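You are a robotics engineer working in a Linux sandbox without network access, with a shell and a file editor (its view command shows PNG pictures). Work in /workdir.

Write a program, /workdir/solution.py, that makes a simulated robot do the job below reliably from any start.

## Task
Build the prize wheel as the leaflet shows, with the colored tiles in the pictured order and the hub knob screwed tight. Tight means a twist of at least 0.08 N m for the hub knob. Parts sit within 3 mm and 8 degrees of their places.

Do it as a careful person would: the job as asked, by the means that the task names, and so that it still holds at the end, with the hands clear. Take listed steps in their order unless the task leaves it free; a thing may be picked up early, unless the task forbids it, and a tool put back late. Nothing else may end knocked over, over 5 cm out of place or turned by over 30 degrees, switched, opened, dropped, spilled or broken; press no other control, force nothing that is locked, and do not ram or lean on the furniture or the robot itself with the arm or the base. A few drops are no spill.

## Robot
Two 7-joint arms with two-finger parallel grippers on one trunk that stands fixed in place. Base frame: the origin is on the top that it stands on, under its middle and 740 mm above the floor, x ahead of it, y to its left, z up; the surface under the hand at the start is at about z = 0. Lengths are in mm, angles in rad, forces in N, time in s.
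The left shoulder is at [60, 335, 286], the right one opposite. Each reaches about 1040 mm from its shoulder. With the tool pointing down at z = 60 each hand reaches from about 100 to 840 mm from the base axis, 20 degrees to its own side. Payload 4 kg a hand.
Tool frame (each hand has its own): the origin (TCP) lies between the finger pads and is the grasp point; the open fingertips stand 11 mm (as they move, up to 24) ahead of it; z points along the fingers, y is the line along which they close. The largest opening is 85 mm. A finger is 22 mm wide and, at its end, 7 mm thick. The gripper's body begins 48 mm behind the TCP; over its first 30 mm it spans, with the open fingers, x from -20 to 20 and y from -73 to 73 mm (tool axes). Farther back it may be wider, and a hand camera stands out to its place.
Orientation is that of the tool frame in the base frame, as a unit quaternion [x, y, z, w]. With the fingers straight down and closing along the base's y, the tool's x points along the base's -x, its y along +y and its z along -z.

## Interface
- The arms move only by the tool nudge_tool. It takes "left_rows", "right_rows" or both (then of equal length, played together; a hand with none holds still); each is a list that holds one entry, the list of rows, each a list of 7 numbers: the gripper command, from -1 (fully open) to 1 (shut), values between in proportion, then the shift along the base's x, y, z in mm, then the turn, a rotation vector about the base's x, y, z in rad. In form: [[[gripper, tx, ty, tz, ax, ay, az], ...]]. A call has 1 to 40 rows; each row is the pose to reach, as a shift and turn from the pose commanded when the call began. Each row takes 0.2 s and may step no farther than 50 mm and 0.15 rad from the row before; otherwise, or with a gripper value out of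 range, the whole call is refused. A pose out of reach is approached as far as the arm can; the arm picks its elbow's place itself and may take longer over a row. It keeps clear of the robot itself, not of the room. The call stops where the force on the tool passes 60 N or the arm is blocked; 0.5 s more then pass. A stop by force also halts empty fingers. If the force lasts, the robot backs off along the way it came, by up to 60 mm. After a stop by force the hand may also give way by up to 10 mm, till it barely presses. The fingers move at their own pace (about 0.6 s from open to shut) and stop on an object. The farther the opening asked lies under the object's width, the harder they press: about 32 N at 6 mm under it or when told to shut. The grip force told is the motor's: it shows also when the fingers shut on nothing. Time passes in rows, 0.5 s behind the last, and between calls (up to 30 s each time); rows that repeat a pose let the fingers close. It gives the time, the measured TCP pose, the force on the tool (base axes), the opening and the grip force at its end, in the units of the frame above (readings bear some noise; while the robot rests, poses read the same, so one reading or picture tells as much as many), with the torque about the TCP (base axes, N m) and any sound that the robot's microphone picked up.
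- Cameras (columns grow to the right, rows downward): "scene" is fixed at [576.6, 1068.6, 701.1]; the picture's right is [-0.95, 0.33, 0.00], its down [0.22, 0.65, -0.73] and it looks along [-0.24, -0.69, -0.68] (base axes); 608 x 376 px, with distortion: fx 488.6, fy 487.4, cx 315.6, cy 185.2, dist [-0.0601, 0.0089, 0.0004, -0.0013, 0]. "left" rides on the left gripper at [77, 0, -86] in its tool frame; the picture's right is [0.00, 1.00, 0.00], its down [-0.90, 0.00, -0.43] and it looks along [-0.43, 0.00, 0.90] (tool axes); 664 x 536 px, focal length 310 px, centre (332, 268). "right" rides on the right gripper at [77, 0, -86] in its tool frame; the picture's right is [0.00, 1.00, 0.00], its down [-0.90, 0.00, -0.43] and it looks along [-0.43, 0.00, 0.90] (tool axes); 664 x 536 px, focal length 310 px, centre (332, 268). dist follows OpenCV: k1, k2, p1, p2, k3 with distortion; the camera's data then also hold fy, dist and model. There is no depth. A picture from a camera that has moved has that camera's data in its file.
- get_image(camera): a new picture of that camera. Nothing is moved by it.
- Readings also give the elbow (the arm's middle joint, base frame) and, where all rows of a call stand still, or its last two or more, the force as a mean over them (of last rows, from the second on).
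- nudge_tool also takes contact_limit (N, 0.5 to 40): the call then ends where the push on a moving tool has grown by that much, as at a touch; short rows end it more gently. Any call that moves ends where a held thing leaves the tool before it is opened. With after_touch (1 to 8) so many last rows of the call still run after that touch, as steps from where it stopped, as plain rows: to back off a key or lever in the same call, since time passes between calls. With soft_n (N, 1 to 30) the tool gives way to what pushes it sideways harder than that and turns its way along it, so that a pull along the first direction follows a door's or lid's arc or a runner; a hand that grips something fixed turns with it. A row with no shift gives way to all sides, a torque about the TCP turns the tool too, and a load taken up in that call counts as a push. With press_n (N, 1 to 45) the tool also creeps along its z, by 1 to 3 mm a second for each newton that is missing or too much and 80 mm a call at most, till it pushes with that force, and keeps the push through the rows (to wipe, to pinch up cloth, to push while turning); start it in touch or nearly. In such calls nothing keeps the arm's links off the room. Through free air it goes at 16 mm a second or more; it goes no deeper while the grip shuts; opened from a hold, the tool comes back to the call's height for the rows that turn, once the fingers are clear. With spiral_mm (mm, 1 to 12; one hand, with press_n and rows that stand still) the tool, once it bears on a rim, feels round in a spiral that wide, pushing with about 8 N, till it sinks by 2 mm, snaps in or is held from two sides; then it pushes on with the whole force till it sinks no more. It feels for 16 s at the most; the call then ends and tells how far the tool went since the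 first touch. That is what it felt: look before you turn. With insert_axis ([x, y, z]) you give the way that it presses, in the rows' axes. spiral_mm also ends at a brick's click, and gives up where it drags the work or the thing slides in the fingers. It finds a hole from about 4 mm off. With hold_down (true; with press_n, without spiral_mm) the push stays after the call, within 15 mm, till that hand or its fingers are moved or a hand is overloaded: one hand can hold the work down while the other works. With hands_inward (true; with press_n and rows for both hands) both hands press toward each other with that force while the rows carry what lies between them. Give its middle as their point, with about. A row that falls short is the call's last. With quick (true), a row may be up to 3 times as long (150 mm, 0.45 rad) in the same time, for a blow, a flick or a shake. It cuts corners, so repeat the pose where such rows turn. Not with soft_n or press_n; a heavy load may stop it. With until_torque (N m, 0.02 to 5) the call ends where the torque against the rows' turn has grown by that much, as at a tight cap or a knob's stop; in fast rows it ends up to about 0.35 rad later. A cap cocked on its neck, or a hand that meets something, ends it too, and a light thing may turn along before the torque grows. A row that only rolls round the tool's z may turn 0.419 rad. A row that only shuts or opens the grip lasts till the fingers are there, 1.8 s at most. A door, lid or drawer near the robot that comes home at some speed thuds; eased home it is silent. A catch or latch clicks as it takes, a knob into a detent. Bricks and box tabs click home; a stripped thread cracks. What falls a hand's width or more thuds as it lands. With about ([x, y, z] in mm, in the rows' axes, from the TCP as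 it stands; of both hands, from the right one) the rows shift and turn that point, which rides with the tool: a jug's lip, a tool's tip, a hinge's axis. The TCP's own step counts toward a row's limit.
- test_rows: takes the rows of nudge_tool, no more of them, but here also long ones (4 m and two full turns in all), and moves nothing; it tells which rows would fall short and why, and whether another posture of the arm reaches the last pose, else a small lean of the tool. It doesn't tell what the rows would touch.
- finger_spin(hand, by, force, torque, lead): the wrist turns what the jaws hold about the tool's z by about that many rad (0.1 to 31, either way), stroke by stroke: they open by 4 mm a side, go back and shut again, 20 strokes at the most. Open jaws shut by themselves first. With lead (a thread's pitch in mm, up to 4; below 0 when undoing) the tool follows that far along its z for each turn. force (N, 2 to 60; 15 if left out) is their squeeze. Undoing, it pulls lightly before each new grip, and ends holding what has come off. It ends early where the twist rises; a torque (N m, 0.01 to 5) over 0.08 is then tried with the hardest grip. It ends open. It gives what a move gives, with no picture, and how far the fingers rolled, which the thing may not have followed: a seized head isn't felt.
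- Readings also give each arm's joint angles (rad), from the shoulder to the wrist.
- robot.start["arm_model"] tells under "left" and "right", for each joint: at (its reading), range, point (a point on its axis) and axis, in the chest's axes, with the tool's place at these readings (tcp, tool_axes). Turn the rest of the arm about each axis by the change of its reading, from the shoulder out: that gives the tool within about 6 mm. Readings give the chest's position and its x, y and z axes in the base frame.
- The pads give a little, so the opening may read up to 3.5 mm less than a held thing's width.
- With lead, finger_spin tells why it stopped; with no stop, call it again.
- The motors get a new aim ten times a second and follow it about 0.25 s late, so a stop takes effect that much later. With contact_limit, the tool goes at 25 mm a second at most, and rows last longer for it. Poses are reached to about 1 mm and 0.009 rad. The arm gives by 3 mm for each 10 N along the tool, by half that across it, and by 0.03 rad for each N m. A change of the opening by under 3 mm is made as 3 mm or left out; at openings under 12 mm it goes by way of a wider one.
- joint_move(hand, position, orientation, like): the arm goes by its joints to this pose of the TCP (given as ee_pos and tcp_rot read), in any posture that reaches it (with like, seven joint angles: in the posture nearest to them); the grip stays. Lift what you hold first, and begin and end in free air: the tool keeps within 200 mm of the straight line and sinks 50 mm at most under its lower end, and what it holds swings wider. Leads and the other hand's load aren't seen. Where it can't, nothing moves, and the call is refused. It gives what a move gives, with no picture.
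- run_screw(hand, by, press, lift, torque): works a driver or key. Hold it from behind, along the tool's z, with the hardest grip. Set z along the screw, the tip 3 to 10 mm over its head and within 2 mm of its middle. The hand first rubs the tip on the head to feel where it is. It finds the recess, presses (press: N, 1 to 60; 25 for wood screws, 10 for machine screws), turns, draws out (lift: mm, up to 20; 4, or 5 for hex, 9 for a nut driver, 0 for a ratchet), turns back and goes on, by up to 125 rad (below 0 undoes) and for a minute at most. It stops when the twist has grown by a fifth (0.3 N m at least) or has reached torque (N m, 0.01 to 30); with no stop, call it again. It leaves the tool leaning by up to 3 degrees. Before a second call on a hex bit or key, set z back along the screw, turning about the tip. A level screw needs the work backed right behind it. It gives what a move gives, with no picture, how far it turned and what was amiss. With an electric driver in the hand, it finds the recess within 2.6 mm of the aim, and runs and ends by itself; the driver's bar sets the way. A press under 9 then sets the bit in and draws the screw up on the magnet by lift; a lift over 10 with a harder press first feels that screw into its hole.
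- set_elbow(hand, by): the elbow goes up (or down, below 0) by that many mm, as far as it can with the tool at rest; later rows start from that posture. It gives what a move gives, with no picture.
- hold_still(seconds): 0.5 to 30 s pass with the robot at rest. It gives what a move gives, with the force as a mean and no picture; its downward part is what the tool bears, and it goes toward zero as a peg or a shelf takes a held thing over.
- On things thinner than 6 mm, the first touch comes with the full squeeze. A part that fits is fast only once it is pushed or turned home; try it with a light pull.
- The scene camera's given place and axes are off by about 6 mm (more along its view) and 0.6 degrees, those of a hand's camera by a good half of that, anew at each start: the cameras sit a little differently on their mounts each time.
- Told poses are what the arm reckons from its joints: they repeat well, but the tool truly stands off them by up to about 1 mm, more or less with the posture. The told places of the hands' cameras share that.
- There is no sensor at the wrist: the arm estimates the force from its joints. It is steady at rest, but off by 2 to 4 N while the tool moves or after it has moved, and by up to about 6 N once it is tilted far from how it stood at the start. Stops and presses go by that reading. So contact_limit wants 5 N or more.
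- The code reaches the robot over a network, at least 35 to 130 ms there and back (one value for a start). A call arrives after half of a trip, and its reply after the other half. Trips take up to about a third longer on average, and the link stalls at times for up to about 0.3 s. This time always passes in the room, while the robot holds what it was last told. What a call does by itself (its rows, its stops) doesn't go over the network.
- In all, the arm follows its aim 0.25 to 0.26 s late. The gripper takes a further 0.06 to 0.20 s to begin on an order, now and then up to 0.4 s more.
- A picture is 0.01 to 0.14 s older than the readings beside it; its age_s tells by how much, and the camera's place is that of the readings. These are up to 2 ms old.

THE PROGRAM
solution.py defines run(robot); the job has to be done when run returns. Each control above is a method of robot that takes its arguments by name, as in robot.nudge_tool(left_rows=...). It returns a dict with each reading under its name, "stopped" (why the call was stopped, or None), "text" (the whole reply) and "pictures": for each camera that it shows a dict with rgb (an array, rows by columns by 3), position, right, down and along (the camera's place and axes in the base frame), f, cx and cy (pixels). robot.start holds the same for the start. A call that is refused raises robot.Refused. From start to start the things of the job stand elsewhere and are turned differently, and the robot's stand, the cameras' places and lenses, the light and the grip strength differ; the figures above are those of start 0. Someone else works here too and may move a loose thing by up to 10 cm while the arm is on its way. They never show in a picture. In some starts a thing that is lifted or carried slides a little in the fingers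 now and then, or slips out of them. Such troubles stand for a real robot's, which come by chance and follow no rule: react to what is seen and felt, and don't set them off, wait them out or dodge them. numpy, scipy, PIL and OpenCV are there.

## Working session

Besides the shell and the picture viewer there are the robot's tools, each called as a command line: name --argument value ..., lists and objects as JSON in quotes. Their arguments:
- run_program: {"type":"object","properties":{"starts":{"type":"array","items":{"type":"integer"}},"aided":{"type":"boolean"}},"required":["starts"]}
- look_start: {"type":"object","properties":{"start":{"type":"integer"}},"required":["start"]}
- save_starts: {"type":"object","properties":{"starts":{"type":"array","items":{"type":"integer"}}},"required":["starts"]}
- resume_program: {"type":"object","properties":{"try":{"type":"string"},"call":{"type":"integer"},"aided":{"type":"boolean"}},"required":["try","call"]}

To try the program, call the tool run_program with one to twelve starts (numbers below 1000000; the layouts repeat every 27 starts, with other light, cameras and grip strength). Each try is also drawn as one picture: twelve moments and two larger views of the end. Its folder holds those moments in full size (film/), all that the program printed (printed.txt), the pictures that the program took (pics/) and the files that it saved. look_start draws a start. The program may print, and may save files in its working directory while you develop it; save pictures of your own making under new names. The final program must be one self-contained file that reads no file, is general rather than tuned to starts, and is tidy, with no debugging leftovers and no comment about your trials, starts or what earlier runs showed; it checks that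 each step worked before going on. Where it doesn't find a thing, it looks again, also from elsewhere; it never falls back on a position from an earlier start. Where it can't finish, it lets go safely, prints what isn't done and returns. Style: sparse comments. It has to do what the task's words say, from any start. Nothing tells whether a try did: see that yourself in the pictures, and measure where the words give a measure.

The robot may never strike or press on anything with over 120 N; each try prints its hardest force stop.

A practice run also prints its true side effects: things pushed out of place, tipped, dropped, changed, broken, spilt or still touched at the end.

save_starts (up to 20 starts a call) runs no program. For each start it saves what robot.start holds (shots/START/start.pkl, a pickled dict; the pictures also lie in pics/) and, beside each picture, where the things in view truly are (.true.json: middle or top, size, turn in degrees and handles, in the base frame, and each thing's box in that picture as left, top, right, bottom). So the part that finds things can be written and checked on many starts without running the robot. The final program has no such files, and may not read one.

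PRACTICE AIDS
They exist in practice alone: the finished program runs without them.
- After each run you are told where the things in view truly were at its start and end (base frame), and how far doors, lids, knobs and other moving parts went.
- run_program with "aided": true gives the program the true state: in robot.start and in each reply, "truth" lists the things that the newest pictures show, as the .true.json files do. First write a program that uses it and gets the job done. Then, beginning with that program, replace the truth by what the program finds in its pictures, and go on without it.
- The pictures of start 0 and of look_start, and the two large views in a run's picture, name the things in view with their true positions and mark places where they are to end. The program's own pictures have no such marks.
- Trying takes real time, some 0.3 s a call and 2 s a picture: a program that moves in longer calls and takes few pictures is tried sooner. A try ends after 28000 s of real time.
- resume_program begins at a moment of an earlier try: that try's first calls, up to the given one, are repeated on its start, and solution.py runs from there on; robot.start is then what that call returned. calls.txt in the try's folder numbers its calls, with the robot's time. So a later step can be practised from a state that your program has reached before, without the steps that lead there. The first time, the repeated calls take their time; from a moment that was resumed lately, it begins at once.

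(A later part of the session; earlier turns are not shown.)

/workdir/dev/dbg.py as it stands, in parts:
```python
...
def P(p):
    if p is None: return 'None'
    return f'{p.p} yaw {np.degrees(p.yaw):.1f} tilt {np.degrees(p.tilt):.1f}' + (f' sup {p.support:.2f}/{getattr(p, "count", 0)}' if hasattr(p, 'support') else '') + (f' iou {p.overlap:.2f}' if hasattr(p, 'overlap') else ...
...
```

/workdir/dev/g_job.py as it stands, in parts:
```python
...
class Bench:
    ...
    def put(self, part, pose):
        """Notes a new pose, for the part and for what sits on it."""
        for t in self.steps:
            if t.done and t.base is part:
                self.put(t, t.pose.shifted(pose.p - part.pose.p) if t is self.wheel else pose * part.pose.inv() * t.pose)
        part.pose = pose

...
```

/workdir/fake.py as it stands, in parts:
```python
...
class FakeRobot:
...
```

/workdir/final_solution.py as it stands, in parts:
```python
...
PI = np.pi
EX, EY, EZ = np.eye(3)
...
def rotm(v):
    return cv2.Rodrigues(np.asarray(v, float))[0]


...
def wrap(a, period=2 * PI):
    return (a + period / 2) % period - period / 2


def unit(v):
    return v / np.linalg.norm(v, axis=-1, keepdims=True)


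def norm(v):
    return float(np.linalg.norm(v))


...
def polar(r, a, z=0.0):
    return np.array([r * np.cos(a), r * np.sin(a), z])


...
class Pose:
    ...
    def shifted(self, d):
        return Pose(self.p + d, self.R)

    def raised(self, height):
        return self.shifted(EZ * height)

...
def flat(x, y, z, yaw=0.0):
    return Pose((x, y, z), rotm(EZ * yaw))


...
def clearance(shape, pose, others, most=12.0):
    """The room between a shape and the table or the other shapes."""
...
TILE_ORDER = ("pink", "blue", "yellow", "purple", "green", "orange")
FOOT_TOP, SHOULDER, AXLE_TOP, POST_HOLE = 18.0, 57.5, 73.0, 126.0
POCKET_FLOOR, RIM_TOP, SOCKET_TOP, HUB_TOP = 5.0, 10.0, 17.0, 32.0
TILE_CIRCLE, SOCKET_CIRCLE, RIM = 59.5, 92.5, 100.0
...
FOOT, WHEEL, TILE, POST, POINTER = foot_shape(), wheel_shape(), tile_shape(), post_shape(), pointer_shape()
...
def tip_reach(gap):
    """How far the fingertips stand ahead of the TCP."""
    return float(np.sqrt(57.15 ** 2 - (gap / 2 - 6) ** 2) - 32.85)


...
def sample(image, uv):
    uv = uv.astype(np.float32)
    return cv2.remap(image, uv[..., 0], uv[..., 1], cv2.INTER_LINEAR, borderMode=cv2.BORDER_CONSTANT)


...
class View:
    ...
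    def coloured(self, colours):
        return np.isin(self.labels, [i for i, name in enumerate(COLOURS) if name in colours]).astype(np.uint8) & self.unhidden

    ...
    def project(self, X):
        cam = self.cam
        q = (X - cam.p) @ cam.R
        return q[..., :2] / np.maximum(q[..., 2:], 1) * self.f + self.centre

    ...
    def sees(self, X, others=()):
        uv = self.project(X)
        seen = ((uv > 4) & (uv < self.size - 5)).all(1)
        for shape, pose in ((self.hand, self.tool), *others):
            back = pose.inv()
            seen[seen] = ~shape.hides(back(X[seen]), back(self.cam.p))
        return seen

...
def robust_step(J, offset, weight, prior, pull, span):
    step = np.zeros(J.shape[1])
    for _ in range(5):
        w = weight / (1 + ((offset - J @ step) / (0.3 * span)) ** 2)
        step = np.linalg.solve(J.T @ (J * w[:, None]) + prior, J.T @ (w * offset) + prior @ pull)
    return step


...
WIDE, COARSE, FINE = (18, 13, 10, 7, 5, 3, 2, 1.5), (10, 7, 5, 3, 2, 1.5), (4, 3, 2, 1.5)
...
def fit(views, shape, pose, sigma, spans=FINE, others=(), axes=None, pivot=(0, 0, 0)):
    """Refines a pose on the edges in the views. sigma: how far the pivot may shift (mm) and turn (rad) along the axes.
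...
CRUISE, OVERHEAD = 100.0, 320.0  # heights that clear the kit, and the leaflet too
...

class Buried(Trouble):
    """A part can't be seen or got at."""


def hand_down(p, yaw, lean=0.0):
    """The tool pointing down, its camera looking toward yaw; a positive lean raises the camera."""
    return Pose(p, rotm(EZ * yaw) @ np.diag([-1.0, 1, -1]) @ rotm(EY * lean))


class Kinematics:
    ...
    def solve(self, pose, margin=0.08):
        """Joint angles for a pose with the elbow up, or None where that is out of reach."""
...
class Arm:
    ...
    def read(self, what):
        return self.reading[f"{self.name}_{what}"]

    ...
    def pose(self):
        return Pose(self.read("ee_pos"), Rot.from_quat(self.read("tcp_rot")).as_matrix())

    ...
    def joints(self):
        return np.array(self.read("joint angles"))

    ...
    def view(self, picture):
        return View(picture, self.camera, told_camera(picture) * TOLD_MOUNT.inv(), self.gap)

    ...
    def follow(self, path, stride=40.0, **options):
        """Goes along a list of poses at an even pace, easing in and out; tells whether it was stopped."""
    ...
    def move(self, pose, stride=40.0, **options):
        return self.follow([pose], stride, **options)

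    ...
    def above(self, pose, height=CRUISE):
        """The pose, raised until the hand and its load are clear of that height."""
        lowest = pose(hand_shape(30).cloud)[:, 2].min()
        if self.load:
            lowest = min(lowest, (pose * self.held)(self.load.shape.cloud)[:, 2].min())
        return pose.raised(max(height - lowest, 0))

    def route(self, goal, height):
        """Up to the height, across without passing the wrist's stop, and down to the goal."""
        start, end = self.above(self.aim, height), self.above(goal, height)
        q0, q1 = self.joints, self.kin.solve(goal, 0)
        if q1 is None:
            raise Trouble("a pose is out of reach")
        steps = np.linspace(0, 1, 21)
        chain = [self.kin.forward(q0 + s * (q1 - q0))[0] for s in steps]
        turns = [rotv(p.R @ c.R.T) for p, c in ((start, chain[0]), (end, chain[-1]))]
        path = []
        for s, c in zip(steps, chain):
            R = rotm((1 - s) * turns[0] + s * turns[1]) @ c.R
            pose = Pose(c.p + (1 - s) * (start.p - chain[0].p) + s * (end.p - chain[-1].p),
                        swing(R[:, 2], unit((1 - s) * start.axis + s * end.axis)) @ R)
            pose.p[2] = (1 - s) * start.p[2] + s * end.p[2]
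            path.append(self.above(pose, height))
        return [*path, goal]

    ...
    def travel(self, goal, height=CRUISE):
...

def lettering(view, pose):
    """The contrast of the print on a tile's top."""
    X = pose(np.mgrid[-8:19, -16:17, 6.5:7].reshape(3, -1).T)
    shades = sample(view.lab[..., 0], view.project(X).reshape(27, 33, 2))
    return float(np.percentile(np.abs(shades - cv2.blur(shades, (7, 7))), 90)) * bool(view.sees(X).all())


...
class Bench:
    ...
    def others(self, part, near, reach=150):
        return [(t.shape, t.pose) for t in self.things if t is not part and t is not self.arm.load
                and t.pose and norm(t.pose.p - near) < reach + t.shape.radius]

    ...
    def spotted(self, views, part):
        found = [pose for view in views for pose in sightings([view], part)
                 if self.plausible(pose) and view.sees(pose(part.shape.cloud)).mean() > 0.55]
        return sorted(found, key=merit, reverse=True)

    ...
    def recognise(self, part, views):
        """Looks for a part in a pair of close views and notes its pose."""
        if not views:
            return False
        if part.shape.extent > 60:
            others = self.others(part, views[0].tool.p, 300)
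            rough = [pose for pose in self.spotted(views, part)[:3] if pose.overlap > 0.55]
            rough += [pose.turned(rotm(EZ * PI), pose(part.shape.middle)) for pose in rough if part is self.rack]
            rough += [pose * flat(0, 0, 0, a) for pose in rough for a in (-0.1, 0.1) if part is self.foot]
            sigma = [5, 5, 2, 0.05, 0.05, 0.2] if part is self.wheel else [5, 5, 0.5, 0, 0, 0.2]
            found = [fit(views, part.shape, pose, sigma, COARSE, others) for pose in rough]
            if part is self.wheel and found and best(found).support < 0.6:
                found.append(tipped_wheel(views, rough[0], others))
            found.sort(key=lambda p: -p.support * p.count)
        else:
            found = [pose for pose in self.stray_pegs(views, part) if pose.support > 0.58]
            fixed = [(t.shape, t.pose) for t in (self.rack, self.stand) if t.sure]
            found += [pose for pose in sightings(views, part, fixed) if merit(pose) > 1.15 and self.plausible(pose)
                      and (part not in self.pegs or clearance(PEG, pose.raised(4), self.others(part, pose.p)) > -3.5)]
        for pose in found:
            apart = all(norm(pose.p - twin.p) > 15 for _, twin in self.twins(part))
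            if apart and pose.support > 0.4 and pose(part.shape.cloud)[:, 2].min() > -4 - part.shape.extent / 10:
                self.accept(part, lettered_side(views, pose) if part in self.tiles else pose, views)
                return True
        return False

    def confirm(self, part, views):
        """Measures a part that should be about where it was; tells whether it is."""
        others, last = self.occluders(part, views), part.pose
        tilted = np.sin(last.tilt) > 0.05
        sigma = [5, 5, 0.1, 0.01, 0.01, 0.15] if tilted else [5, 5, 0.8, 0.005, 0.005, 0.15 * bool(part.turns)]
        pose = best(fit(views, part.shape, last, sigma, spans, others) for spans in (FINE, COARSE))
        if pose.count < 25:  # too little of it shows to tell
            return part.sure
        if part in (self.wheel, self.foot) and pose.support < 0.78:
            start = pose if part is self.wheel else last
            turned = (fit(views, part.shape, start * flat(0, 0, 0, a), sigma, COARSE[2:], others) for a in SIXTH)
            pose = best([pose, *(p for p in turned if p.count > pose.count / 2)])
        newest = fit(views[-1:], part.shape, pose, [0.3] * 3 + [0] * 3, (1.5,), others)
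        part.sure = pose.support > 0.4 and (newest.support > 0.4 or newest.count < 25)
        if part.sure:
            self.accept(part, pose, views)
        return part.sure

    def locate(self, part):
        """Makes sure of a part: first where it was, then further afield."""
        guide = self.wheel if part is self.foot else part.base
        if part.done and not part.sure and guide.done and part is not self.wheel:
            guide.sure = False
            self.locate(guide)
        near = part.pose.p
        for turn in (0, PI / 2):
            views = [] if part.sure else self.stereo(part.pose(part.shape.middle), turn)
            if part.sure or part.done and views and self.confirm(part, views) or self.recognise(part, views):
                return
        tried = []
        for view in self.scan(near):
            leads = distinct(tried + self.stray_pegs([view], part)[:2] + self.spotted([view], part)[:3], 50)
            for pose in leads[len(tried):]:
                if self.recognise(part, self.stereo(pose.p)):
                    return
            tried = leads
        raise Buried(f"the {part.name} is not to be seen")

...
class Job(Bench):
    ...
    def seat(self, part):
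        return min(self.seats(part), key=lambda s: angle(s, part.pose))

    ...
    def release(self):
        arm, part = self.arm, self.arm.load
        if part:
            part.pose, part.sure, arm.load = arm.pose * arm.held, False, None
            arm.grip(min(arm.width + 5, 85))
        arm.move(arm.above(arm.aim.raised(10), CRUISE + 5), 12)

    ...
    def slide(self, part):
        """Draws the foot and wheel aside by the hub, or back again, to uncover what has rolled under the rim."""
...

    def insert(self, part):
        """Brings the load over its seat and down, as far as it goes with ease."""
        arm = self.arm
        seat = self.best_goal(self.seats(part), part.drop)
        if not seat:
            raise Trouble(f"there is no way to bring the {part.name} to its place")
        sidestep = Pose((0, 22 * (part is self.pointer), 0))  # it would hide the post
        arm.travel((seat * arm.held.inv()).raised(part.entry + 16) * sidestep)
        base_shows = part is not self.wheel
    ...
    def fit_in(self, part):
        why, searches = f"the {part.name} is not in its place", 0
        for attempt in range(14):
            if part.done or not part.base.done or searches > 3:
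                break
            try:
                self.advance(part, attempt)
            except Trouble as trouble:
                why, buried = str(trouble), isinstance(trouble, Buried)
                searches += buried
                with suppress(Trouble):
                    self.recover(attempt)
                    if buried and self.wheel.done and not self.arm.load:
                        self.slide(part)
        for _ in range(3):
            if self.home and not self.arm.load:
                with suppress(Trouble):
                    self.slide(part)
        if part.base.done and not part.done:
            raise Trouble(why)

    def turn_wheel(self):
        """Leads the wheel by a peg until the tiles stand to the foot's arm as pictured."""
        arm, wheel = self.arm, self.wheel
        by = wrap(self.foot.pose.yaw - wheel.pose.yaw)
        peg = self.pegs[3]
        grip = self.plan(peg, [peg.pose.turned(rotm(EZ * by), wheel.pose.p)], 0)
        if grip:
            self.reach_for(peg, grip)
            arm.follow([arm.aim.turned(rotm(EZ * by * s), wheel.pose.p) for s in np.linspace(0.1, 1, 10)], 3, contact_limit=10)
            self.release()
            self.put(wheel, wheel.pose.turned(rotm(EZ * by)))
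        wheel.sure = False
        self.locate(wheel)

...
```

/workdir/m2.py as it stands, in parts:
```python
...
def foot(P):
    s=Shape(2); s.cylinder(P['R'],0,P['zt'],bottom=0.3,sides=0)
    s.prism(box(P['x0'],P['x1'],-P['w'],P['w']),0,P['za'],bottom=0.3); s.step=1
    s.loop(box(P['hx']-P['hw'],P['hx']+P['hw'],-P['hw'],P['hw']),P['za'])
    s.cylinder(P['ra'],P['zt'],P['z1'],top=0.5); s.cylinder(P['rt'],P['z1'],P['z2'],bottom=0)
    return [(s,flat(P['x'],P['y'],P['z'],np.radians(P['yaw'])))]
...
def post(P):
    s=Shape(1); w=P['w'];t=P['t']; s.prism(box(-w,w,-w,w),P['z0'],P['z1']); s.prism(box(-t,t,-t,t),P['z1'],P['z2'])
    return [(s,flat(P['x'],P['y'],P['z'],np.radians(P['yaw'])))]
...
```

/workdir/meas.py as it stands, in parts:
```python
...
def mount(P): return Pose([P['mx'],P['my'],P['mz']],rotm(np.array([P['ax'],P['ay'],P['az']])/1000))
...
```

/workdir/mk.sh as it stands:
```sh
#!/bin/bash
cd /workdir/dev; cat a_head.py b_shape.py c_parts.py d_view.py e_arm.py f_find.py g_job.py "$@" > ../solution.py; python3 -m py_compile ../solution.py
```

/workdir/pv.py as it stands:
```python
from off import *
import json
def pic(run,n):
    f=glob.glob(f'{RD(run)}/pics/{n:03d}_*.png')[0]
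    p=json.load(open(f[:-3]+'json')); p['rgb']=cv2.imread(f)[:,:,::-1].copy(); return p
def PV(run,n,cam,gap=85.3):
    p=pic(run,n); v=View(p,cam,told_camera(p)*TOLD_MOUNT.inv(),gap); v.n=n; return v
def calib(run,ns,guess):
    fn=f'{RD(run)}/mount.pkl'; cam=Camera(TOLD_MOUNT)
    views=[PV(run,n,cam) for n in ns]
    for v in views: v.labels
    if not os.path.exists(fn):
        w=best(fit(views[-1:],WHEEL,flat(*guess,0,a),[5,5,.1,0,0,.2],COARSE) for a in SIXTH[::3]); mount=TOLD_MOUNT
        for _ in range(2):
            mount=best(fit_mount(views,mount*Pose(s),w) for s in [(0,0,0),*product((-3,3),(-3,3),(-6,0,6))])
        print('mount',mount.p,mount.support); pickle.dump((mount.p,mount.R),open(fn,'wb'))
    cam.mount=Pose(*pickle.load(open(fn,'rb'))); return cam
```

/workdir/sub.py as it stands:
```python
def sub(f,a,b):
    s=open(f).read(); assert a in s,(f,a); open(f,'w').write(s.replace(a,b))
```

View /workdir/v/a.png

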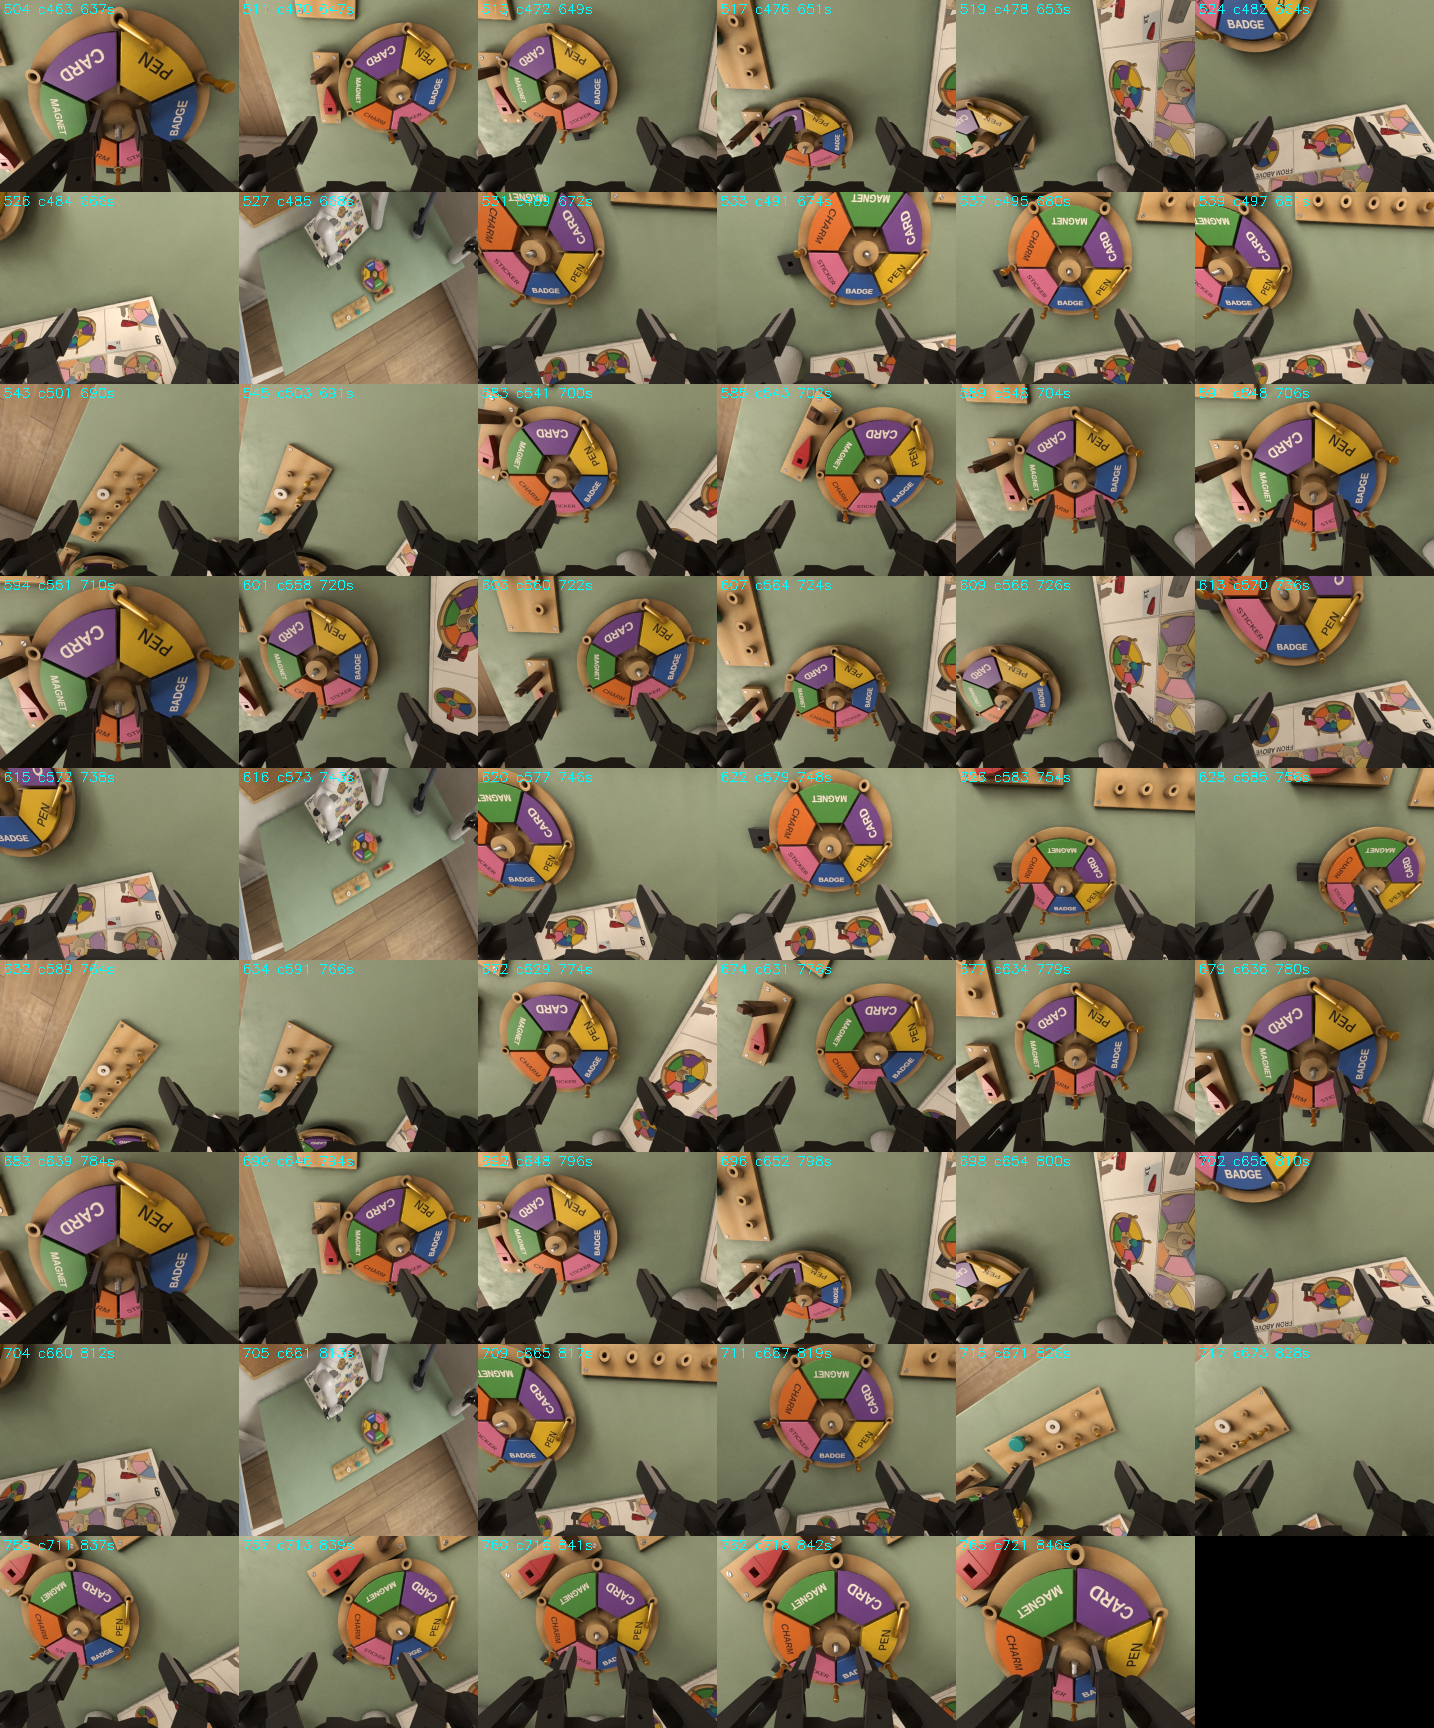

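```bash
cd /workdir && cp -r dev dev_old6 && cp final_solution.py final_061.py && cat > e1.py <<'E'
from sub import sub
sub('dev/e_arm.py','''class Buried(Trouble):
    """A part can't be seen or got at."""
''','''class Buried(Trouble):
    """A part can't be got at."""


class Lost(Buried):
    """A part can't be seen."""
''')
sub('dev/e_arm.py','''        steps = np.linspace(0, 1, 21)
''','''        path, steps = [], np.linspace(0, 1, 21)
        if height > CRUISE and self.kin.solve(start, 0) is None:  # far out, the arm must draw in to rise
            away = (start.p - self.kin.shoulder) * [1, 1, 0]
            path, start = [self.above(self.aim)], start.shifted(-unit(away) * max(norm(away) - 500, 0))
''')
sub('dev/e_arm.py','''        path = []
        for s, c in zip(steps, chain):''','''        for s, c in zip(steps, chain):''')
sub('dev/f_find.py','''def lettering(view, pose):''','''def by_its_arm(views, foot, others):
    """The foot's plate fits any heading: where bare table shows in the place of its arm, turns it to the arm."""
    probe = np.mgrid[106:143:4, -14:15:4, FOOT_TOP:FOOT_TOP + 1].reshape(3, -1).T
    signs = [np.float32(view.coloured(["black"])) - view.coloured(["table"]) for view in views]

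    def blackness(pose):
        X = pose(probe)
        return sum(sample(sign, view.project(X)[None])[0, view.sees(X, others)].sum() for view, sign in zip(views, signs))

    if blackness(foot) > -15:
        return foot
    turned = max((foot * flat(0, 0, 0, a) for a in np.radians(range(0, 360, 3))), key=blackness)
    return turned if blackness(turned) > 15 else foot


def lettering(view, pose):''')
sub('dev/g_job.py','''        tilted = np.sin(last.tilt) > 0.05
''','''        last = by_its_arm(views, last, others) if part is self.foot else last
        tilted = np.sin(last.tilt) > 0.05
''')
sub('dev/g_job.py','''            if apart and pose.support > 0.4 and pose(part.shape.cloud)[:, 2].min() > -4 - part.shape.extent / 10:
''','''            sunk = pose(part.shape.cloud)[:, 2].min() < -4 - part.shape.extent / 10
            afloat = clearance(part.shape, pose, self.others(part, pose.p), 30) > 25
            if pose.support > 0.4 and apart and not sunk and not afloat:
''')
sub('dev/g_job.py','''        raise Buried(f"the {part.name} is not to be seen")''','''        raise Lost(f"the {part.name} is not to be seen")''')
sub('dev/g_job.py','''    def insert(self, part):''','''    def brush(self, peg):
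        """Sweeps the yellow tile outward with the fingertips, for a peg doesn't show on it."""
        arm, wheel = self.arm, self.wheel
        self.locate(wheel)
        middle = self.seat(self.tiles[TILE_ORDER.index("yellow")]).yaw
        stroke = ((38, TILE_TOP + 2), (93, TILE_TOP + 2), (95, RIM_TOP + 3), (112, RIM_TOP + 3))
        for way in middle + np.array([0, -0.3, 0.3]):
            paths = [[hand_down(wheel.pose.p + polar(r, way, z + tip_reach(0)), way + side) for r, z in stroke]
                     for side in (-PI / 2, PI / 2)]
            paths = [path for path in paths if all(arm.kin.solve(tool) is not None for tool in path)]
            if paths:
                first, *rest = min(paths, key=lambda path: abs(arm.kin.solve(path[0])[6] - arm.joints[6]))
                arm.opening = 0
                arm.travel(first.raised(22))
                arm.move(first, 3, contact_limit=5)
                if arm.pose.p[2] < first.p[2] + 2:
                    arm.follow(rest, 5, contact_limit=10)
                self.release()
        peg.pose, wheel.sure = Pose(wheel.pose.p * [1, 1, 0] + polar(RIM + 15, middle, peg.level)), False

    def insert(self, part):''')
sub('dev/g_job.py','''        why, searches = f"the {part.name} is not in its place", 0
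        for attempt in range(14):
            if part.done or not part.base.done or searches > 3:''','''        why, searches = f"the {part.name} is not in its place", 0
        for attempt in range(16):
            if part.done or not part.base.done or searches > 4:''')
sub('dev/g_job.py','''                        self.slide(part)
        for _ in range(3):''','''                        unseen = isinstance(trouble, Lost) and part in self.pegs and searches % 3 == 1
                        self.brush(part) if unseen else self.slide(part)
        for _ in range(3):''')
sub('dev/g_job.py','''        by = wrap(self.foot.pose.yaw - wheel.pose.yaw)
        peg = self.pegs[3]
''','''        by = np.clip(wrap(self.foot.pose.yaw - wheel.pose.yaw), -1.1, 1.1)
        peg = max(self.pegs, key=lambda p: norm(p.pose.turned(rotm(EZ * by / 2), wheel.pose.p).p - self.post.pose.p))
''')
sub('dev/g_job.py','''        for _ in range(3):
            if abs(wrap(self.foot.pose.yaw''','''        for _ in range(5):
            if abs(wrap(self.foot.pose.yaw''')
sub('dev/c_parts.py','''POCKET_FLOOR, RIM_TOP, SOCKET_TOP, HUB_TOP = 5.0, 10.0, 17.0, 32.0''','''POCKET_FLOOR, RIM_TOP, SOCKET_TOP, TILE_TOP, HUB_TOP = 5.0, 10.0, 17.0, 18.0, 32.0''')
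E
python3 e1.py && ./mk.sh dbg.py && cat > t15.py <<'E'
from pv import *
from fake import FakeRobot
import time
R='061_start200'
cam=calib(R,(5,7,10),(588,472))
job=Job(FakeRobot(0))
job.ground=[np.array(g,float) for g in [(370,350),(588,472),(128,277),(229,57),(470,647)]]
vs=[PV(R,n,cam) for n in (82,84)]
job.foot.pose=flat(370,350,0,-2.36); job.foot.done=False
print(job.recognise(job.foot,vs),P(job.foot.pose))
wrong=job.foot.pose
for ns,gap in (((98,),21),((109,111),70),((129,131),70)):
    job.foot.pose=wrong; t=time.time()
    print(ns,job.confirm(job.foot,[PV(R,n,cam,gap) for n in ns]),P(job.foot.pose),time.time()-t)
job.wheel.pose=flat(427,287,25,np.radians(48))
for ns,gap in (((648,650),70),((667,669),14),((673,675),14),((695,697),85),((707,709),85)):
    job.foot.pose=wrong; t=time.time()
    print(ns,job.confirm(job.foot,[PV(R,n,cam,gap) for n in ns]),P(job.foot.pose),time.time()-t)
E
python3 t15.py
```

```text
mount [ 78.08  -3.74 -83.32] 0.8517470020064277
True [436.62 290.53  -0.1 ] yaw -140.1 tilt 0.0
(98,) True [436.   290.24  -0.33] yaw -140.0 tilt 0.0 0.14945673942565918
(109, 111) True [436.36 290.32  -0.53] yaw -140.1 tilt 0.0 0.3471720218658447
(129, 131) True [436.39 290.39  -0.61] yaw -140.0 tilt 0.0 0.2791764736175537
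(648, 650) True [436.23 290.61  -0.69] yaw -139.8 tilt 0.0 1.718369960784912
(667, 669) True [439.27 287.24  -0.64] yaw -141.8 tilt 0.0 1.6381676197052002
(673, 675) True [437.09 289.41  -1.11] yaw -140.5 tilt 0.0 1.5923783779144287
(695, 697) True [437.25 290.04  -0.24] yaw -140.0 tilt 0.0 1.3635334968566895
(707, 709) True [437.47 289.68  -0.76] yaw -140.1 tilt 0.0 1.4130678176879883
```

```bash
cd /workdir && sed -i 's/^wrong=job.foot.pose/wrong=flat(*job.foot.pose.p,np.radians(-38))/; s/np.radians(48))/np.radians(-42))/; s/flat(427,287,25/flat(436.3,290.3,25/' t15.py && python3 t15.py && cat > t16.py <<'E'
exec(open('t15.py').read().split("vs=[PV")[0])
for ns in ((82,84),):
    for tab in (0,1):
        vs=[PV(R,n,cam) for n in ns]
        for p in job.spotted(vs,job.foot)[:4]:
            print(P(p),'->',P(fit(vs,FOOT,p,[5,5,.5,0,0,.2],COARSE)))
        cam.mount=cam.mount.shifted([0,1,0])
E
python3 t16.py
```

```text
True [436.62 290.53  -0.1 ] yaw -140.1 tilt 0.0
(98,) True [436.   290.24  -0.33] yaw -140.0 tilt 0.0 0.1918506622314453
(109, 111) True [436.36 290.32  -0.52] yaw -140.1 tilt 0.0 0.3485093116760254
(129, 131) True [436.39 290.39  -0.61] yaw -140.0 tilt 0.0 0.4093625545501709
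(648, 650) True [436.16 290.54  -0.72] yaw -139.8 tilt 0.0 1.6935060024261475
(667, 669) True [436.66 290.32  -0.72] yaw -140.1 tilt 0.0 1.5843522548675537
(673, 675) True [436.76 289.69  -1.13] yaw -140.3 tilt 0.0 1.5043866634368896
(695, 697) True [437.1  290.05  -0.3 ] yaw -140.0 tilt 0.0 1.3469879627227783
(707, 709) True [436.32 291.6   -0.48] yaw -139.3 tilt 0.0 1.4461963176727295
[436.57 290.37   0.05] yaw -55.9 tilt 0.0 sup 0.75/272 iou 0.86 -> [436.63 290.52  -0.1 ] yaw -55.8 tilt 0.0 sup 0.76/534
[436.41 290.69  -0.35] yaw -146.1 tilt 0.0 sup 0.70/324 iou 0.89 -> [436.63 290.52  -0.11] yaw -146.3 tilt 0.0 sup 0.57/696
[435.6  290.24   0.04] yaw -105.3 tilt 0.0 sup 0.75/272 iou 0.86 -> [435.65 290.38  -0.09] yaw -103.2 tilt 0.0 sup 0.78/531
[435.43 290.55  -0.36] yaw -146.1 tilt 0.0 sup 0.70/324 iou 0.89 -> [435.64 290.38  -0.11] yaw -146.3 tilt 0.0 sup 0.58/696
```

run_program --starts '[190,200,208]'

```text
start 190: the program ran to its end; ended at 935 s after 551 calls; force stops 0; side effects: none; picture: runs/062_start190/film.png
truly, at the start (base frame, mm): prize wheel foot middle [382.0, -292.0, 36.0], turned 135.0 degrees; ball bearing middle [739.0, -373.0, 12.0], turned 141.0 degrees; wooden wheel middle [595.0, -481.0, 16.0], turned 139.0 degrees; prize tile middle [206.0, -226.0, 7.0], turned 141.0 degrees; brass peg middle [718.0, -399.0, 27.0], turned 135.0 degrees; prize tile middle [361.0, -45.0, 7.0], turned 144.0 degrees; brass peg middle [690.0, -371.0, 27.0], turned 135.0 degrees; prize tile middle [175.0, -57.0, 7.0], turned 136.0 degrees; brass peg middle [661.0, -343.0, 27.0], turned 135.0 degrees; prize tile middle [130.0, -130.0, 7.0], turned 120.0 degrees; brass peg middle [633.0, -314.0, 27.0], turned 135.0 degrees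; prize tile middle [307.0, -118.0, 7.0], turned 170.0 degrees; brass peg middle [605.0, -286.0, 27.0], turned 135.0 degrees; prize tile middle [286.0, 37.0, 7.0], turned 122.0 degrees; brass peg middle [576.0, -258.0, 27.0], turned 135.0 degrees; nylon washer middle [698.0, -320.0, 17.0], turned 135.0 degrees
truly, at the end (base frame, mm): prize wheel foot middle [382.0, -292.0, 36.0], turned 135.0 degrees; wooden wheel middle [406.0, -317.0, 41.0], turned 137.0 degrees; prize tile middle [349.0, -304.0, 37.0], turned -103.0 degrees; brass peg middle [427.0, -227.0, 49.0], turned 168.0 degrees; prize tile middle [366.0, -360.0, 37.0], turned -43.0 degrees; brass peg middle [494.0, -290.0, 49.0], turned 137.0 degrees; prize tile middle [423.0, -373.0, 37.0], turned 16.0 degrees; brass peg middle [474.0, -380.0, 49.0], turned 136.0 degrees; prize tile middle [463.0, -330.0, 37.0], turned 77.0 degrees; brass peg middle [385.0, -407.0, 49.0], turned 106.0 degrees; prize tile middle [446.0, -274.0, 37.0], turned 137.0 degrees; brass peg middle [318.0, -344.0, 49.0], turned 136.0 degrees; prize tile middle [389.0, -260.0, 37.0], turned -163.0 degrees; brass peg middle [338.0, -254.0, 49.0], turned 138.0 degrees; nylon washer middle [406.0, -317.0, 59.0], turned 134.0 degrees; pointer post middle [317.0, -227.0, 46.0], turned 135.0 degrees
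The prize wheel is built.

start 200: the program ran to its end; ended at 1132 s after 702 calls; force stops 0; side effects: none; picture: runs/062_start200/film.png
truly, at the start (base frame, mm): prize wheel foot middle [370.0, 350.0, 36.0], turned -135.0 degrees; ball bearing middle [437.0, 675.0, 15.0], turned -111.0 degrees; wooden wheel middle [588.0, 472.0, 16.0], turned -133.0 degrees; prize tile middle [355.0, 126.0, 7.0], turned -119.0 degrees; brass peg middle [470.0, 647.0, 27.0], turned -135.0 degrees; prize tile middle [128.0, 277.0, 7.0], turned -133.0 degrees; brass peg middle [442.0, 619.0, 27.0], turned -135.0 degrees; prize tile middle [143.0, 134.0, 7.0], turned -151.0 degrees; brass peg middle [414.0, 590.0, 27.0], turned -135.0 degrees; prize tile middle [229.0, 57.0, 7.0], turned -116.0 degrees; brass peg middle [385.0, 562.0, 27.0], turned -135.0 degrees; prize tile middle [237.0, 233.0, 7.0], turned -162.0 degrees; brass peg middle [357.0, 534.0, 27.0], turned -135.0 degrees; brass peg middle [329.0, 506.0, 27.0], turned -135.0 degrees; nylon washer middle [393.0, 628.0, 17.0], turned -139.0 degrees; pointer post middle [231.0, 440.0, 44.0], turned -135.0 degrees
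truly, at the end (base frame, mm): prize wheel foot middle [370.0, 350.0, 36.0], turned -134.0 degrees; wooden wheel middle [395.0, 374.0, 41.0], turned -132.0 degrees; prize tile middle [383.0, 317.0, 37.0], turned -12.0 degrees; brass peg middle [304.0, 393.0, 49.0], turned -161.0 degrees; prize tile middle [439.0, 335.0, 37.0], turned 47.0 degrees; brass peg middle [365.0, 462.0, 49.0], turned -162.0 degrees; prize tile middle [451.0, 393.0, 37.0], turned 108.0 degrees; brass peg middle [456.0, 444.0, 49.0], turned -162.0 degrees; prize tile middle [407.0, 432.0, 37.0], turned 169.0 degrees; brass peg middle [485.0, 356.0, 49.0], turned -162.0 degrees; prize tile middle [351.0, 413.0, 37.0], turned -132.0 degrees; brass peg middle [424.0, 287.0, 49.0], turned -176.0 degrees; prize tile middle [339.0, 356.0, 37.0], turned -72.0 degrees; brass peg middle [333.0, 305.0, 49.0], turned -163.0 degrees; nylon washer middle [395.0, 375.0, 59.0], turned -164.0 degrees; pointer post middle [306.0, 284.0, 46.0], turned -134.0 degrees
The prize wheel is built.

start 208: the program ran to its end; ended at 1107 s after 669 calls; force stops 0; side effects: none; picture: runs/062_start208/film.png
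truly, at the start (base frame, mm): prize wheel foot middle [371.0, -314.0, 36.0], turned 138.0 degrees; ball bearing middle [733.0, -355.0, 19.0], turned 135.0 degrees; wooden wheel middle [592.0, -505.0, 16.0], turned 129.0 degrees; prize tile middle [168.0, -246.0, 7.0], turned 132.0 degrees; brass peg middle [718.0, -399.0, 27.0], turned 135.0 degrees; prize tile middle [338.0, -67.0, 7.0], turned 133.0 degrees; brass peg middle [690.0, -371.0, 27.0], turned 135.0 degrees; prize tile middle [181.0, -64.0, 7.0], turned 131.0 degrees; brass peg middle [661.0, -343.0, 27.0], turned 135.0 degrees; prize tile middle [101.0, -114.0, 7.0], turned 148.0 degrees; brass peg middle [633.0, -314.0, 27.0], turned 135.0 degrees; prize tile middle [267.0, -128.0, 7.0], turned 123.0 degrees; brass peg middle [605.0, -286.0, 27.0], turned 135.0 degrees; prize tile middle [346.0, 77.0, 7.0], turned 113.0 degrees; brass peg middle [576.0, -258.0, 27.0], turned 135.0 degrees; nylon washer middle [698.0, -320.0, 17.0], turned 135.0 degrees
truly, at the end (base frame, mm): prize wheel foot middle [372.0, -315.0, 36.0], turned 138.0 degrees; wooden wheel middle [397.0, -338.0, 41.0], turned 138.0 degrees; prize tile middle [340.0, -326.0, 37.0], turned -102.0 degrees; brass peg middle [417.0, -248.0, 49.0], turned 139.0 degrees; prize tile middle [358.0, -382.0, 37.0], turned -42.0 degrees; brass peg middle [485.0, -310.0, 49.0], turned 138.0 degrees; prize tile middle [415.0, -394.0, 36.0], turned 18.0 degrees; brass peg middle [466.0, -400.0, 49.0], turned 138.0 degrees; prize tile middle [455.0, -350.0, 37.0], turned 77.0 degrees; brass peg middle [378.0, -428.0, 49.0], turned 107.0 degrees; prize tile middle [437.0, -295.0, 37.0], turned 138.0 degrees; brass peg middle [309.0, -366.0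, 49.0], turned 107.0 degrees; prize tile middle [379.0, -282.0, 37.0], turned -162.0 degrees; brass peg middle [329.0, -276.0, 49.0], turned 137.0 degrees; nylon washer middle [397.0, -338.0, 59.0], turned 138.0 degrees; pointer post middle [304.0, -253.0, 46.0], turned 137.0 degrees
The prize wheel is built.
```

```bash
cd /workdir; for s in 190 200 208; do echo == $s; grep -E "TROUBLE|stop" runs/062_start$s/log.txt | grep -v "out of reach" | cut -c1-160 | head; done; grep CHECKP runs/062_start190/log.txt | tail -12; grep CHECKP runs/062_start200/log.txt | tail -4
python3 - <<'E'
for r in ('061_start208','062_start208','061_start190','062_start190'):
    L=[l.split() for l in open(f'/workdir/runs/{r}/calls.txt')]
    print(r,' '.join(f"{l[0]}{l[3][0]}{float(l[1])-float(p[1]):.1f}" for p,l in zip(L[56:125],L[57:125])))
E
grep -n "tamp\|bearing" runs/062_start208/log.txt | cut -c1-140 | head -30
```

```text
== 190
[850 v152]     right finger_spin {'hand': 'right', 'by': 20.0, 'force': 15, 'torque': 0.12, 'lead': 1.0} F [-1.1, -1.3, 2.0] gap 43.60 ['fingers rolled: 8.325',
== 200
[399 v73]     left nudge_tool {} F [-1.0, -0.6, 0.1] gap 2.00 ['heard: thud', 'stopped in row 7 (left hand): the held thing left the tool; the commanded pose is
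[399 v73] TROUBLE the purple tile slipped out
[420 v80]     left nudge_tool {} F [0.2, 0.3, 0.0] gap 26.50 ['stopped in row 4 (left hand): the held thing left the tool; the commanded pose is now the measure
[420 v80] TROUBLE the purple tile slipped out
[1049 v195]     left finger_spin {'hand': 'left', 'by': 20.0, 'force': 15, 'torque': 0.12, 'lead': 1.0} F [0.6, -0.5, 0.4] gap 42.80 ['fingers rolled: 4.712', '
== 208
[971 v172]     right finger_spin {'hand': 'right', 'by': 20.0, 'force': 15, 'torque': 0.12, 'lead': 1.0} F [-1.7, -0.1, 0.8] gap 44.30 ['fingers rolled: 6.301',
[352 v69] CHECKPOINT 221 green tile
[383 v77] CHECKPOINT 245 orange tile
[423 v85] CHECKPOINT 270 peg
[451 v93] CHECKPOINT 294 peg
[481 v101] CHECKPOINT 318 peg
[511 v109] CHECKPOINT 342 peg
[541 v117] CHECKPOINT 366 peg
[573 v125] CHECKPOINT 390 peg
[607 v133] CHECKPOINT 414 washer
[638 v141] CHECKPOINT 438 knob
[854 v154] CHECKPOINT 478 post
[883 v162] CHECKPOINT 502 pointer
[743 v162] CHECKPOINT 520 washer
[804 v176] CHECKPOINT 566 knob
[1053 v197] CHECKPOINT 634 post
[1085 v205] CHECKPOINT 658 pointer
061_start208 58n1.7 59g0.2 60t0.9 61t0.1 62n5.5 63n5.6 64s2.0 65g0.3 66n1.7 67g0.1 68t2.5 69n2.8 70g0.1 71n1.3 72g0.2 73n2.4 74n1.2 75g0.2 76n1.4 77t0.2 78n4.8 79g0.2 80n1.7 81g0.1 82n1.8 83n3.2 84n1.6 85g0.1 86n2.2 87n1.7 88n1.4 89g0.1 90n2.0 91g0.2 92t0.9 93n1.3 94n1.4 95n1.8 96n2.3 97n2.2 98n2.3 99n2.2 100n2.3 101n2.2 102n2.2 103n1.2 104n1.1 105n1.2 106n2.2 107n1.5 108g0.1 109n1.3 110g0.1 111t1.1 112n2.0 113g0.2 114n1.4 115g0.1 116n2.6 117n1.5 118g0.1 119n1.7 120t0.2 121n3.6 122g0.2 123n2.1 124g0.1 125n2.1
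062_start208 58n2.2 59g0.1 60n1.7 61g0.1 62t1.0 63t0.1 64n3.1 65g0.1 66n1.7 67g0.1 68t2.4 69n3.3 70g0.1 71n1.4 72g0.2 73n2.4 74n1.4 75g0.1 76n1.5 77t0.2 78n4.2 79g0.1 80n2.8 81g0.1 82n1.8 83n3.2 84n1.7 85g0.1 86n2.2 87n1.7 88n1.4 89g0.1 90n1.3 91g0.1 92t1.0 93n1.7 94n1.4 95n1.8 96n2.8 97n2.2 98n2.3 99n2.2 100n2.2 101n2.3 102n2.2 103n2.0 104n1.2 105n2.2 106n1.5 107g0.1 108n1.3 109g0.1 110t1.1 111n2.0 112g0.1 113n1.5 114g0.1 115n5.8 116n1.2 117g0.1 118n1.6 119t0.1 120n3.8 121g0.2 122n2.0 123g0.1 124n2.1 125n7.8
061_start190 58t2.7 59n2.6 60g0.1 61n1.4 62g0.1 63n2.4 64n1.4 65g0.1 66n1.5 67t0.1 68n4.2 69g0.1 70n1.8 71g0.1 72n1.7 73n3.2 74n1.6 75g0.1 76n2.2 77n1.7 78n1.4 79g0.1 80n1.2 81g0.1 82t1.0 83n1.2 84n1.4 85n1.7 86n2.3 87n2.2 88n2.2 89n2.2 90n2.2 91n2.2 92n2.2 93n1.2 94n1.4 95n2.3 96n1.4 97g0.1 98n1.2 99g0.1 100t0.9 101n2.2 102g0.1 103n1.4 104g0.1 105n2.6 106n1.7 107g0.3 108n1.5 109t0.2 110n3.4 111g0.1 112n3.3 113g0.1 114n3.4 115n7.5 116n1.6 117g0.1 118n2.7 119n2.0 120n1.4 121g0.1 122n1.3 123g0.1 124t3.3 125n2.2
062_start190 58t2.5 59n2.6 60g0.1 61n1.5 62g0.2 63n2.5 64n1.4 65g0.1 66n1.5 67t0.2 68n4.1 69g0.1 70n1.6 71g0.1 72n1.8 73n3.3 74n1.7 75g0.2 76n2.2 77n1.8 78n1.4 79g0.1 80n1.3 81g0.1 82t0.9 83n1.3 84n1.4 85n1.7 86n2.2 87n2.2 88n2.2 89n2.2 90n2.2 91n2.2 92n2.3 93n1.2 94n1.2 95n2.2 96n1.4 97g0.1 98n1.5 99g0.1 100t0.8 101n2.8 102g0.1 103n1.4 104g0.1 105n3.4 106n1.2 107g0.1 108n2.3 109t0.1 110n3.4 111g0.1 112n3.6 113g0.1 114n1.9 115n7.6 116n1.6 117g0.1 118n2.7 119n2.0 120n1.4 121g0.1 122n1.4 123g0.1 124t3.1 125n2.3
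7:[74 v9] recognise bearing True [ 734.05 -356.03   19.14] yaw -44.8 tilt 0.0
19:[118 v21] CHECKPOINT 67 bearing
20:[118 v21] plan bearing 0.02 [ 0.    0.   21.48] yaw 120.0 tilt 180.0 22
21:[124 v22] confirm bearing [ 733.9  -354.89   18.78] yaw -44.8 tilt 0.0 sup 0.71/262 0.71
22:[126 v23] confirm bearing [ 734.22 -355.1    19.21] yaw -44.8 tilt 0.1 sup 0.65/517 0.75
23:[130 v24] taken bearing [ 734.01 -355.06   19.2 ] yaw -44.7 tilt 0.0 sup 0.66/190 [-0.44  0.02  0.72]
24:[136 v25] held bearing 0.66 0.66 [-0.14 -0.02  0.29] [0.   0.08 0.  ] [ 0.    0.03 -0.  ]
26:[138 v26] held bearing 0.63 0.63 [-0.04 -0.01  0.07] [-0.    1.36  0.  ] [ 0.    0.04 -0.  ]
28:[144 v26] touch bearing [-0.12  0.13 42.38] [-1.0, 0.5, 2.7]
29:[145 v26] press bearing 7 [-0.12  0.13 42.38] [-2.1, 0.6, 7.9]
30:[145 v27] held bearing 0.70 0.68 [-0.02 -0.04  0.21] [-0.01  2.39 -0.  ] [-0.    0.03  0.  ]
31:[145 v27] in bearing True [ 0.27  0.59 42.58] yaw -0.2 tilt 0.3
33:[152 v29] inspect bearing 0.81 1.00 [ 0.34  0.01 42.69] 0.12
34:[161 v29] tamp bearing 12 [ 0.67  0.07 39.13] [-1.4, -1.0, 11.9]
35:[163 v29] tamp bearing 18 [ 1.27 -0.03 38.23] [-2.4, 3.3, 18.6]
36:[165 v29] tamp bearing 24 [ 1.27  0.17 36.43] [-3.1, 2.4, 21.7]
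37:[168 v29] tamp bearing 30 [ 1.07  0.17 34.13] [-4.8, 0.7, 29.2]
38:[170 v29] tamp bearing 36 [ 0.97  0.27 16.23] [-5.3, 1.9, 24.5]
39:[172 v29] tamp bearing 36 [1.07 0.47 0.43] [-5.8, 1.3, 32.5]
40:[174 v29] tamp bearing 36 [1.07 0.47 0.43] [-5.7, 0.7, 37.4]
42:[182 v31] inspect bearing 0.79 1.00 [0.06 0.05 1.09] 0.14
```

```bash
cd /workdir && cat > dev/z3.py <<'E'
def _find_ck(robot):
    return '/workdir/runs/062_start190/ck342.pkl' if robot.start['time'] < 600 else '/workdir/runs/062_start200/ck634.pkl'
def tweak(job):
    arm = job.arm
    for a in job.arms: a.aim = a.pose
    arm.opening = 85
    if job.robot.start['time'] < 600:
        peg = job.pegs[3]
        peg.pose, peg.sure = Pose([*arm.pose.p[:2], peg.level]), False
        job.wheel.sure = False
        arm.move(arm.above(arm.aim), 15)
    else:
        job.put(job.foot, flat(436.3, 290.3, 0, np.radians(-38)))
        job.put(job.wheel, flat(436.3, 290.3, 25, np.radians(-42)))
        job.bearing.pose = flat(436.3, 290.3, 21.5)
        job.pointer.sure = False
_run = run
def run(robot):
    print(robot.start['time'], [l for l in robot.start['text'].split('\n') if 'stop' in l])
    if robot.start['time'] > 300: _run(robot)
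E
./mk.sh dbg.py z3.py; sed -n '/def run(self/,$p' dev/g_job.py | head -24
```

```text
    def run(self):
        try:
            if not self.ground:
                self.survey()
            for _ in range(3):
                for part in self.steps:
                    if not part.done:
                        checkpoint(self, part)
                    self.fit_in(part)
                if self.review():
                    break
        except Trouble as trouble:
            print(f"Stopped: {trouble}.")
        with suppress(Trouble):
            if self.arm.load:
                self.put_aside()
            self.park(self.arm)
        missing = [part.name for part in self.steps if not part.done]
        print(f"Not in place: {', '.join(missing)}." if missing else "The prize wheel is built.")


def run(robot):
    Job(robot).run()
```

resume_program --try "061_start208" --call 107

```text
start 208: the program ran to its end; ended at 203 s after 0 calls; force stops 1, the hardest at 60 N; side effects: none; picture: runs/063_start208/film.png
truly, at the start (base frame, mm): prize wheel foot middle [371.0, -314.0, 36.0], turned 138.0 degrees; ball bearing middle [733.0, -355.0, 19.0], turned 135.0 degrees; wooden wheel middle [592.0, -505.0, 16.0], turned 129.0 degrees; prize tile middle [168.0, -246.0, 7.0], turned 132.0 degrees; brass peg middle [718.0, -399.0, 27.0], turned 135.0 degrees; prize tile middle [338.0, -67.0, 7.0], turned 133.0 degrees; brass peg middle [690.0, -371.0, 27.0], turned 135.0 degrees; prize tile middle [181.0, -64.0, 7.0], turned 131.0 degrees; brass peg middle [661.0, -343.0, 27.0], turned 135.0 degrees; prize tile middle [101.0, -114.0, 7.0], turned 148.0 degrees; brass peg middle [633.0, -314.0, 27.0], turned 135.0 degrees; prize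 tile middle [267.0, -128.0, 7.0], turned 123.0 degrees; brass peg middle [605.0, -286.0, 27.0], turned 135.0 degrees; prize tile middle [346.0, 77.0, 7.0], turned 113.0 degrees; brass peg middle [576.0, -258.0, 27.0], turned 135.0 degrees; nylon washer middle [698.0, -320.0, 17.0], turned 135.0 degrees
truly, at the end (base frame, mm): prize wheel foot middle [371.0, -314.0, 36.0], turned 138.0 degrees; ball bearing middle [397.0, -338.0, 22.0], turned 138.0 degrees; wooden wheel middle [592.0, -505.0, 16.0], turned 129.0 degrees; prize tile middle [168.0, -246.0, 7.0], turned 132.0 degrees; brass peg middle [718.0, -399.0, 27.0], turned 135.0 degrees; prize tile middle [338.0, -67.0, 7.0], turned 133.0 degrees; brass peg middle [690.0, -371.0, 27.0], turned 135.0 degrees; prize tile middle [181.0, -64.0, 7.0], turned 131.0 degrees; brass peg middle [661.0, -343.0, 27.0], turned 135.0 degrees; prize tile middle [101.0, -114.0, 7.0], turned 148.0 degrees; brass peg middle [633.0, -314.0, 27.0], turned 135.0 degrees; prize tile middle [267.0, -128.0, 7.0], turned 123.0 degrees; brass peg middle [605.0, -286.0, 27.0], turned 135.0 degrees; prize tile middle [346.0, 77.0, 7.0], turned 113.0 degrees; brass peg middle [576.0, -258.0, 27.0], turned 135.0 degrees; nylon washer middle [698.0, -320.0, 17.0], turned 135.0 degrees
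203.3 ['stops so far: 1, the hardest at 60 N']
```

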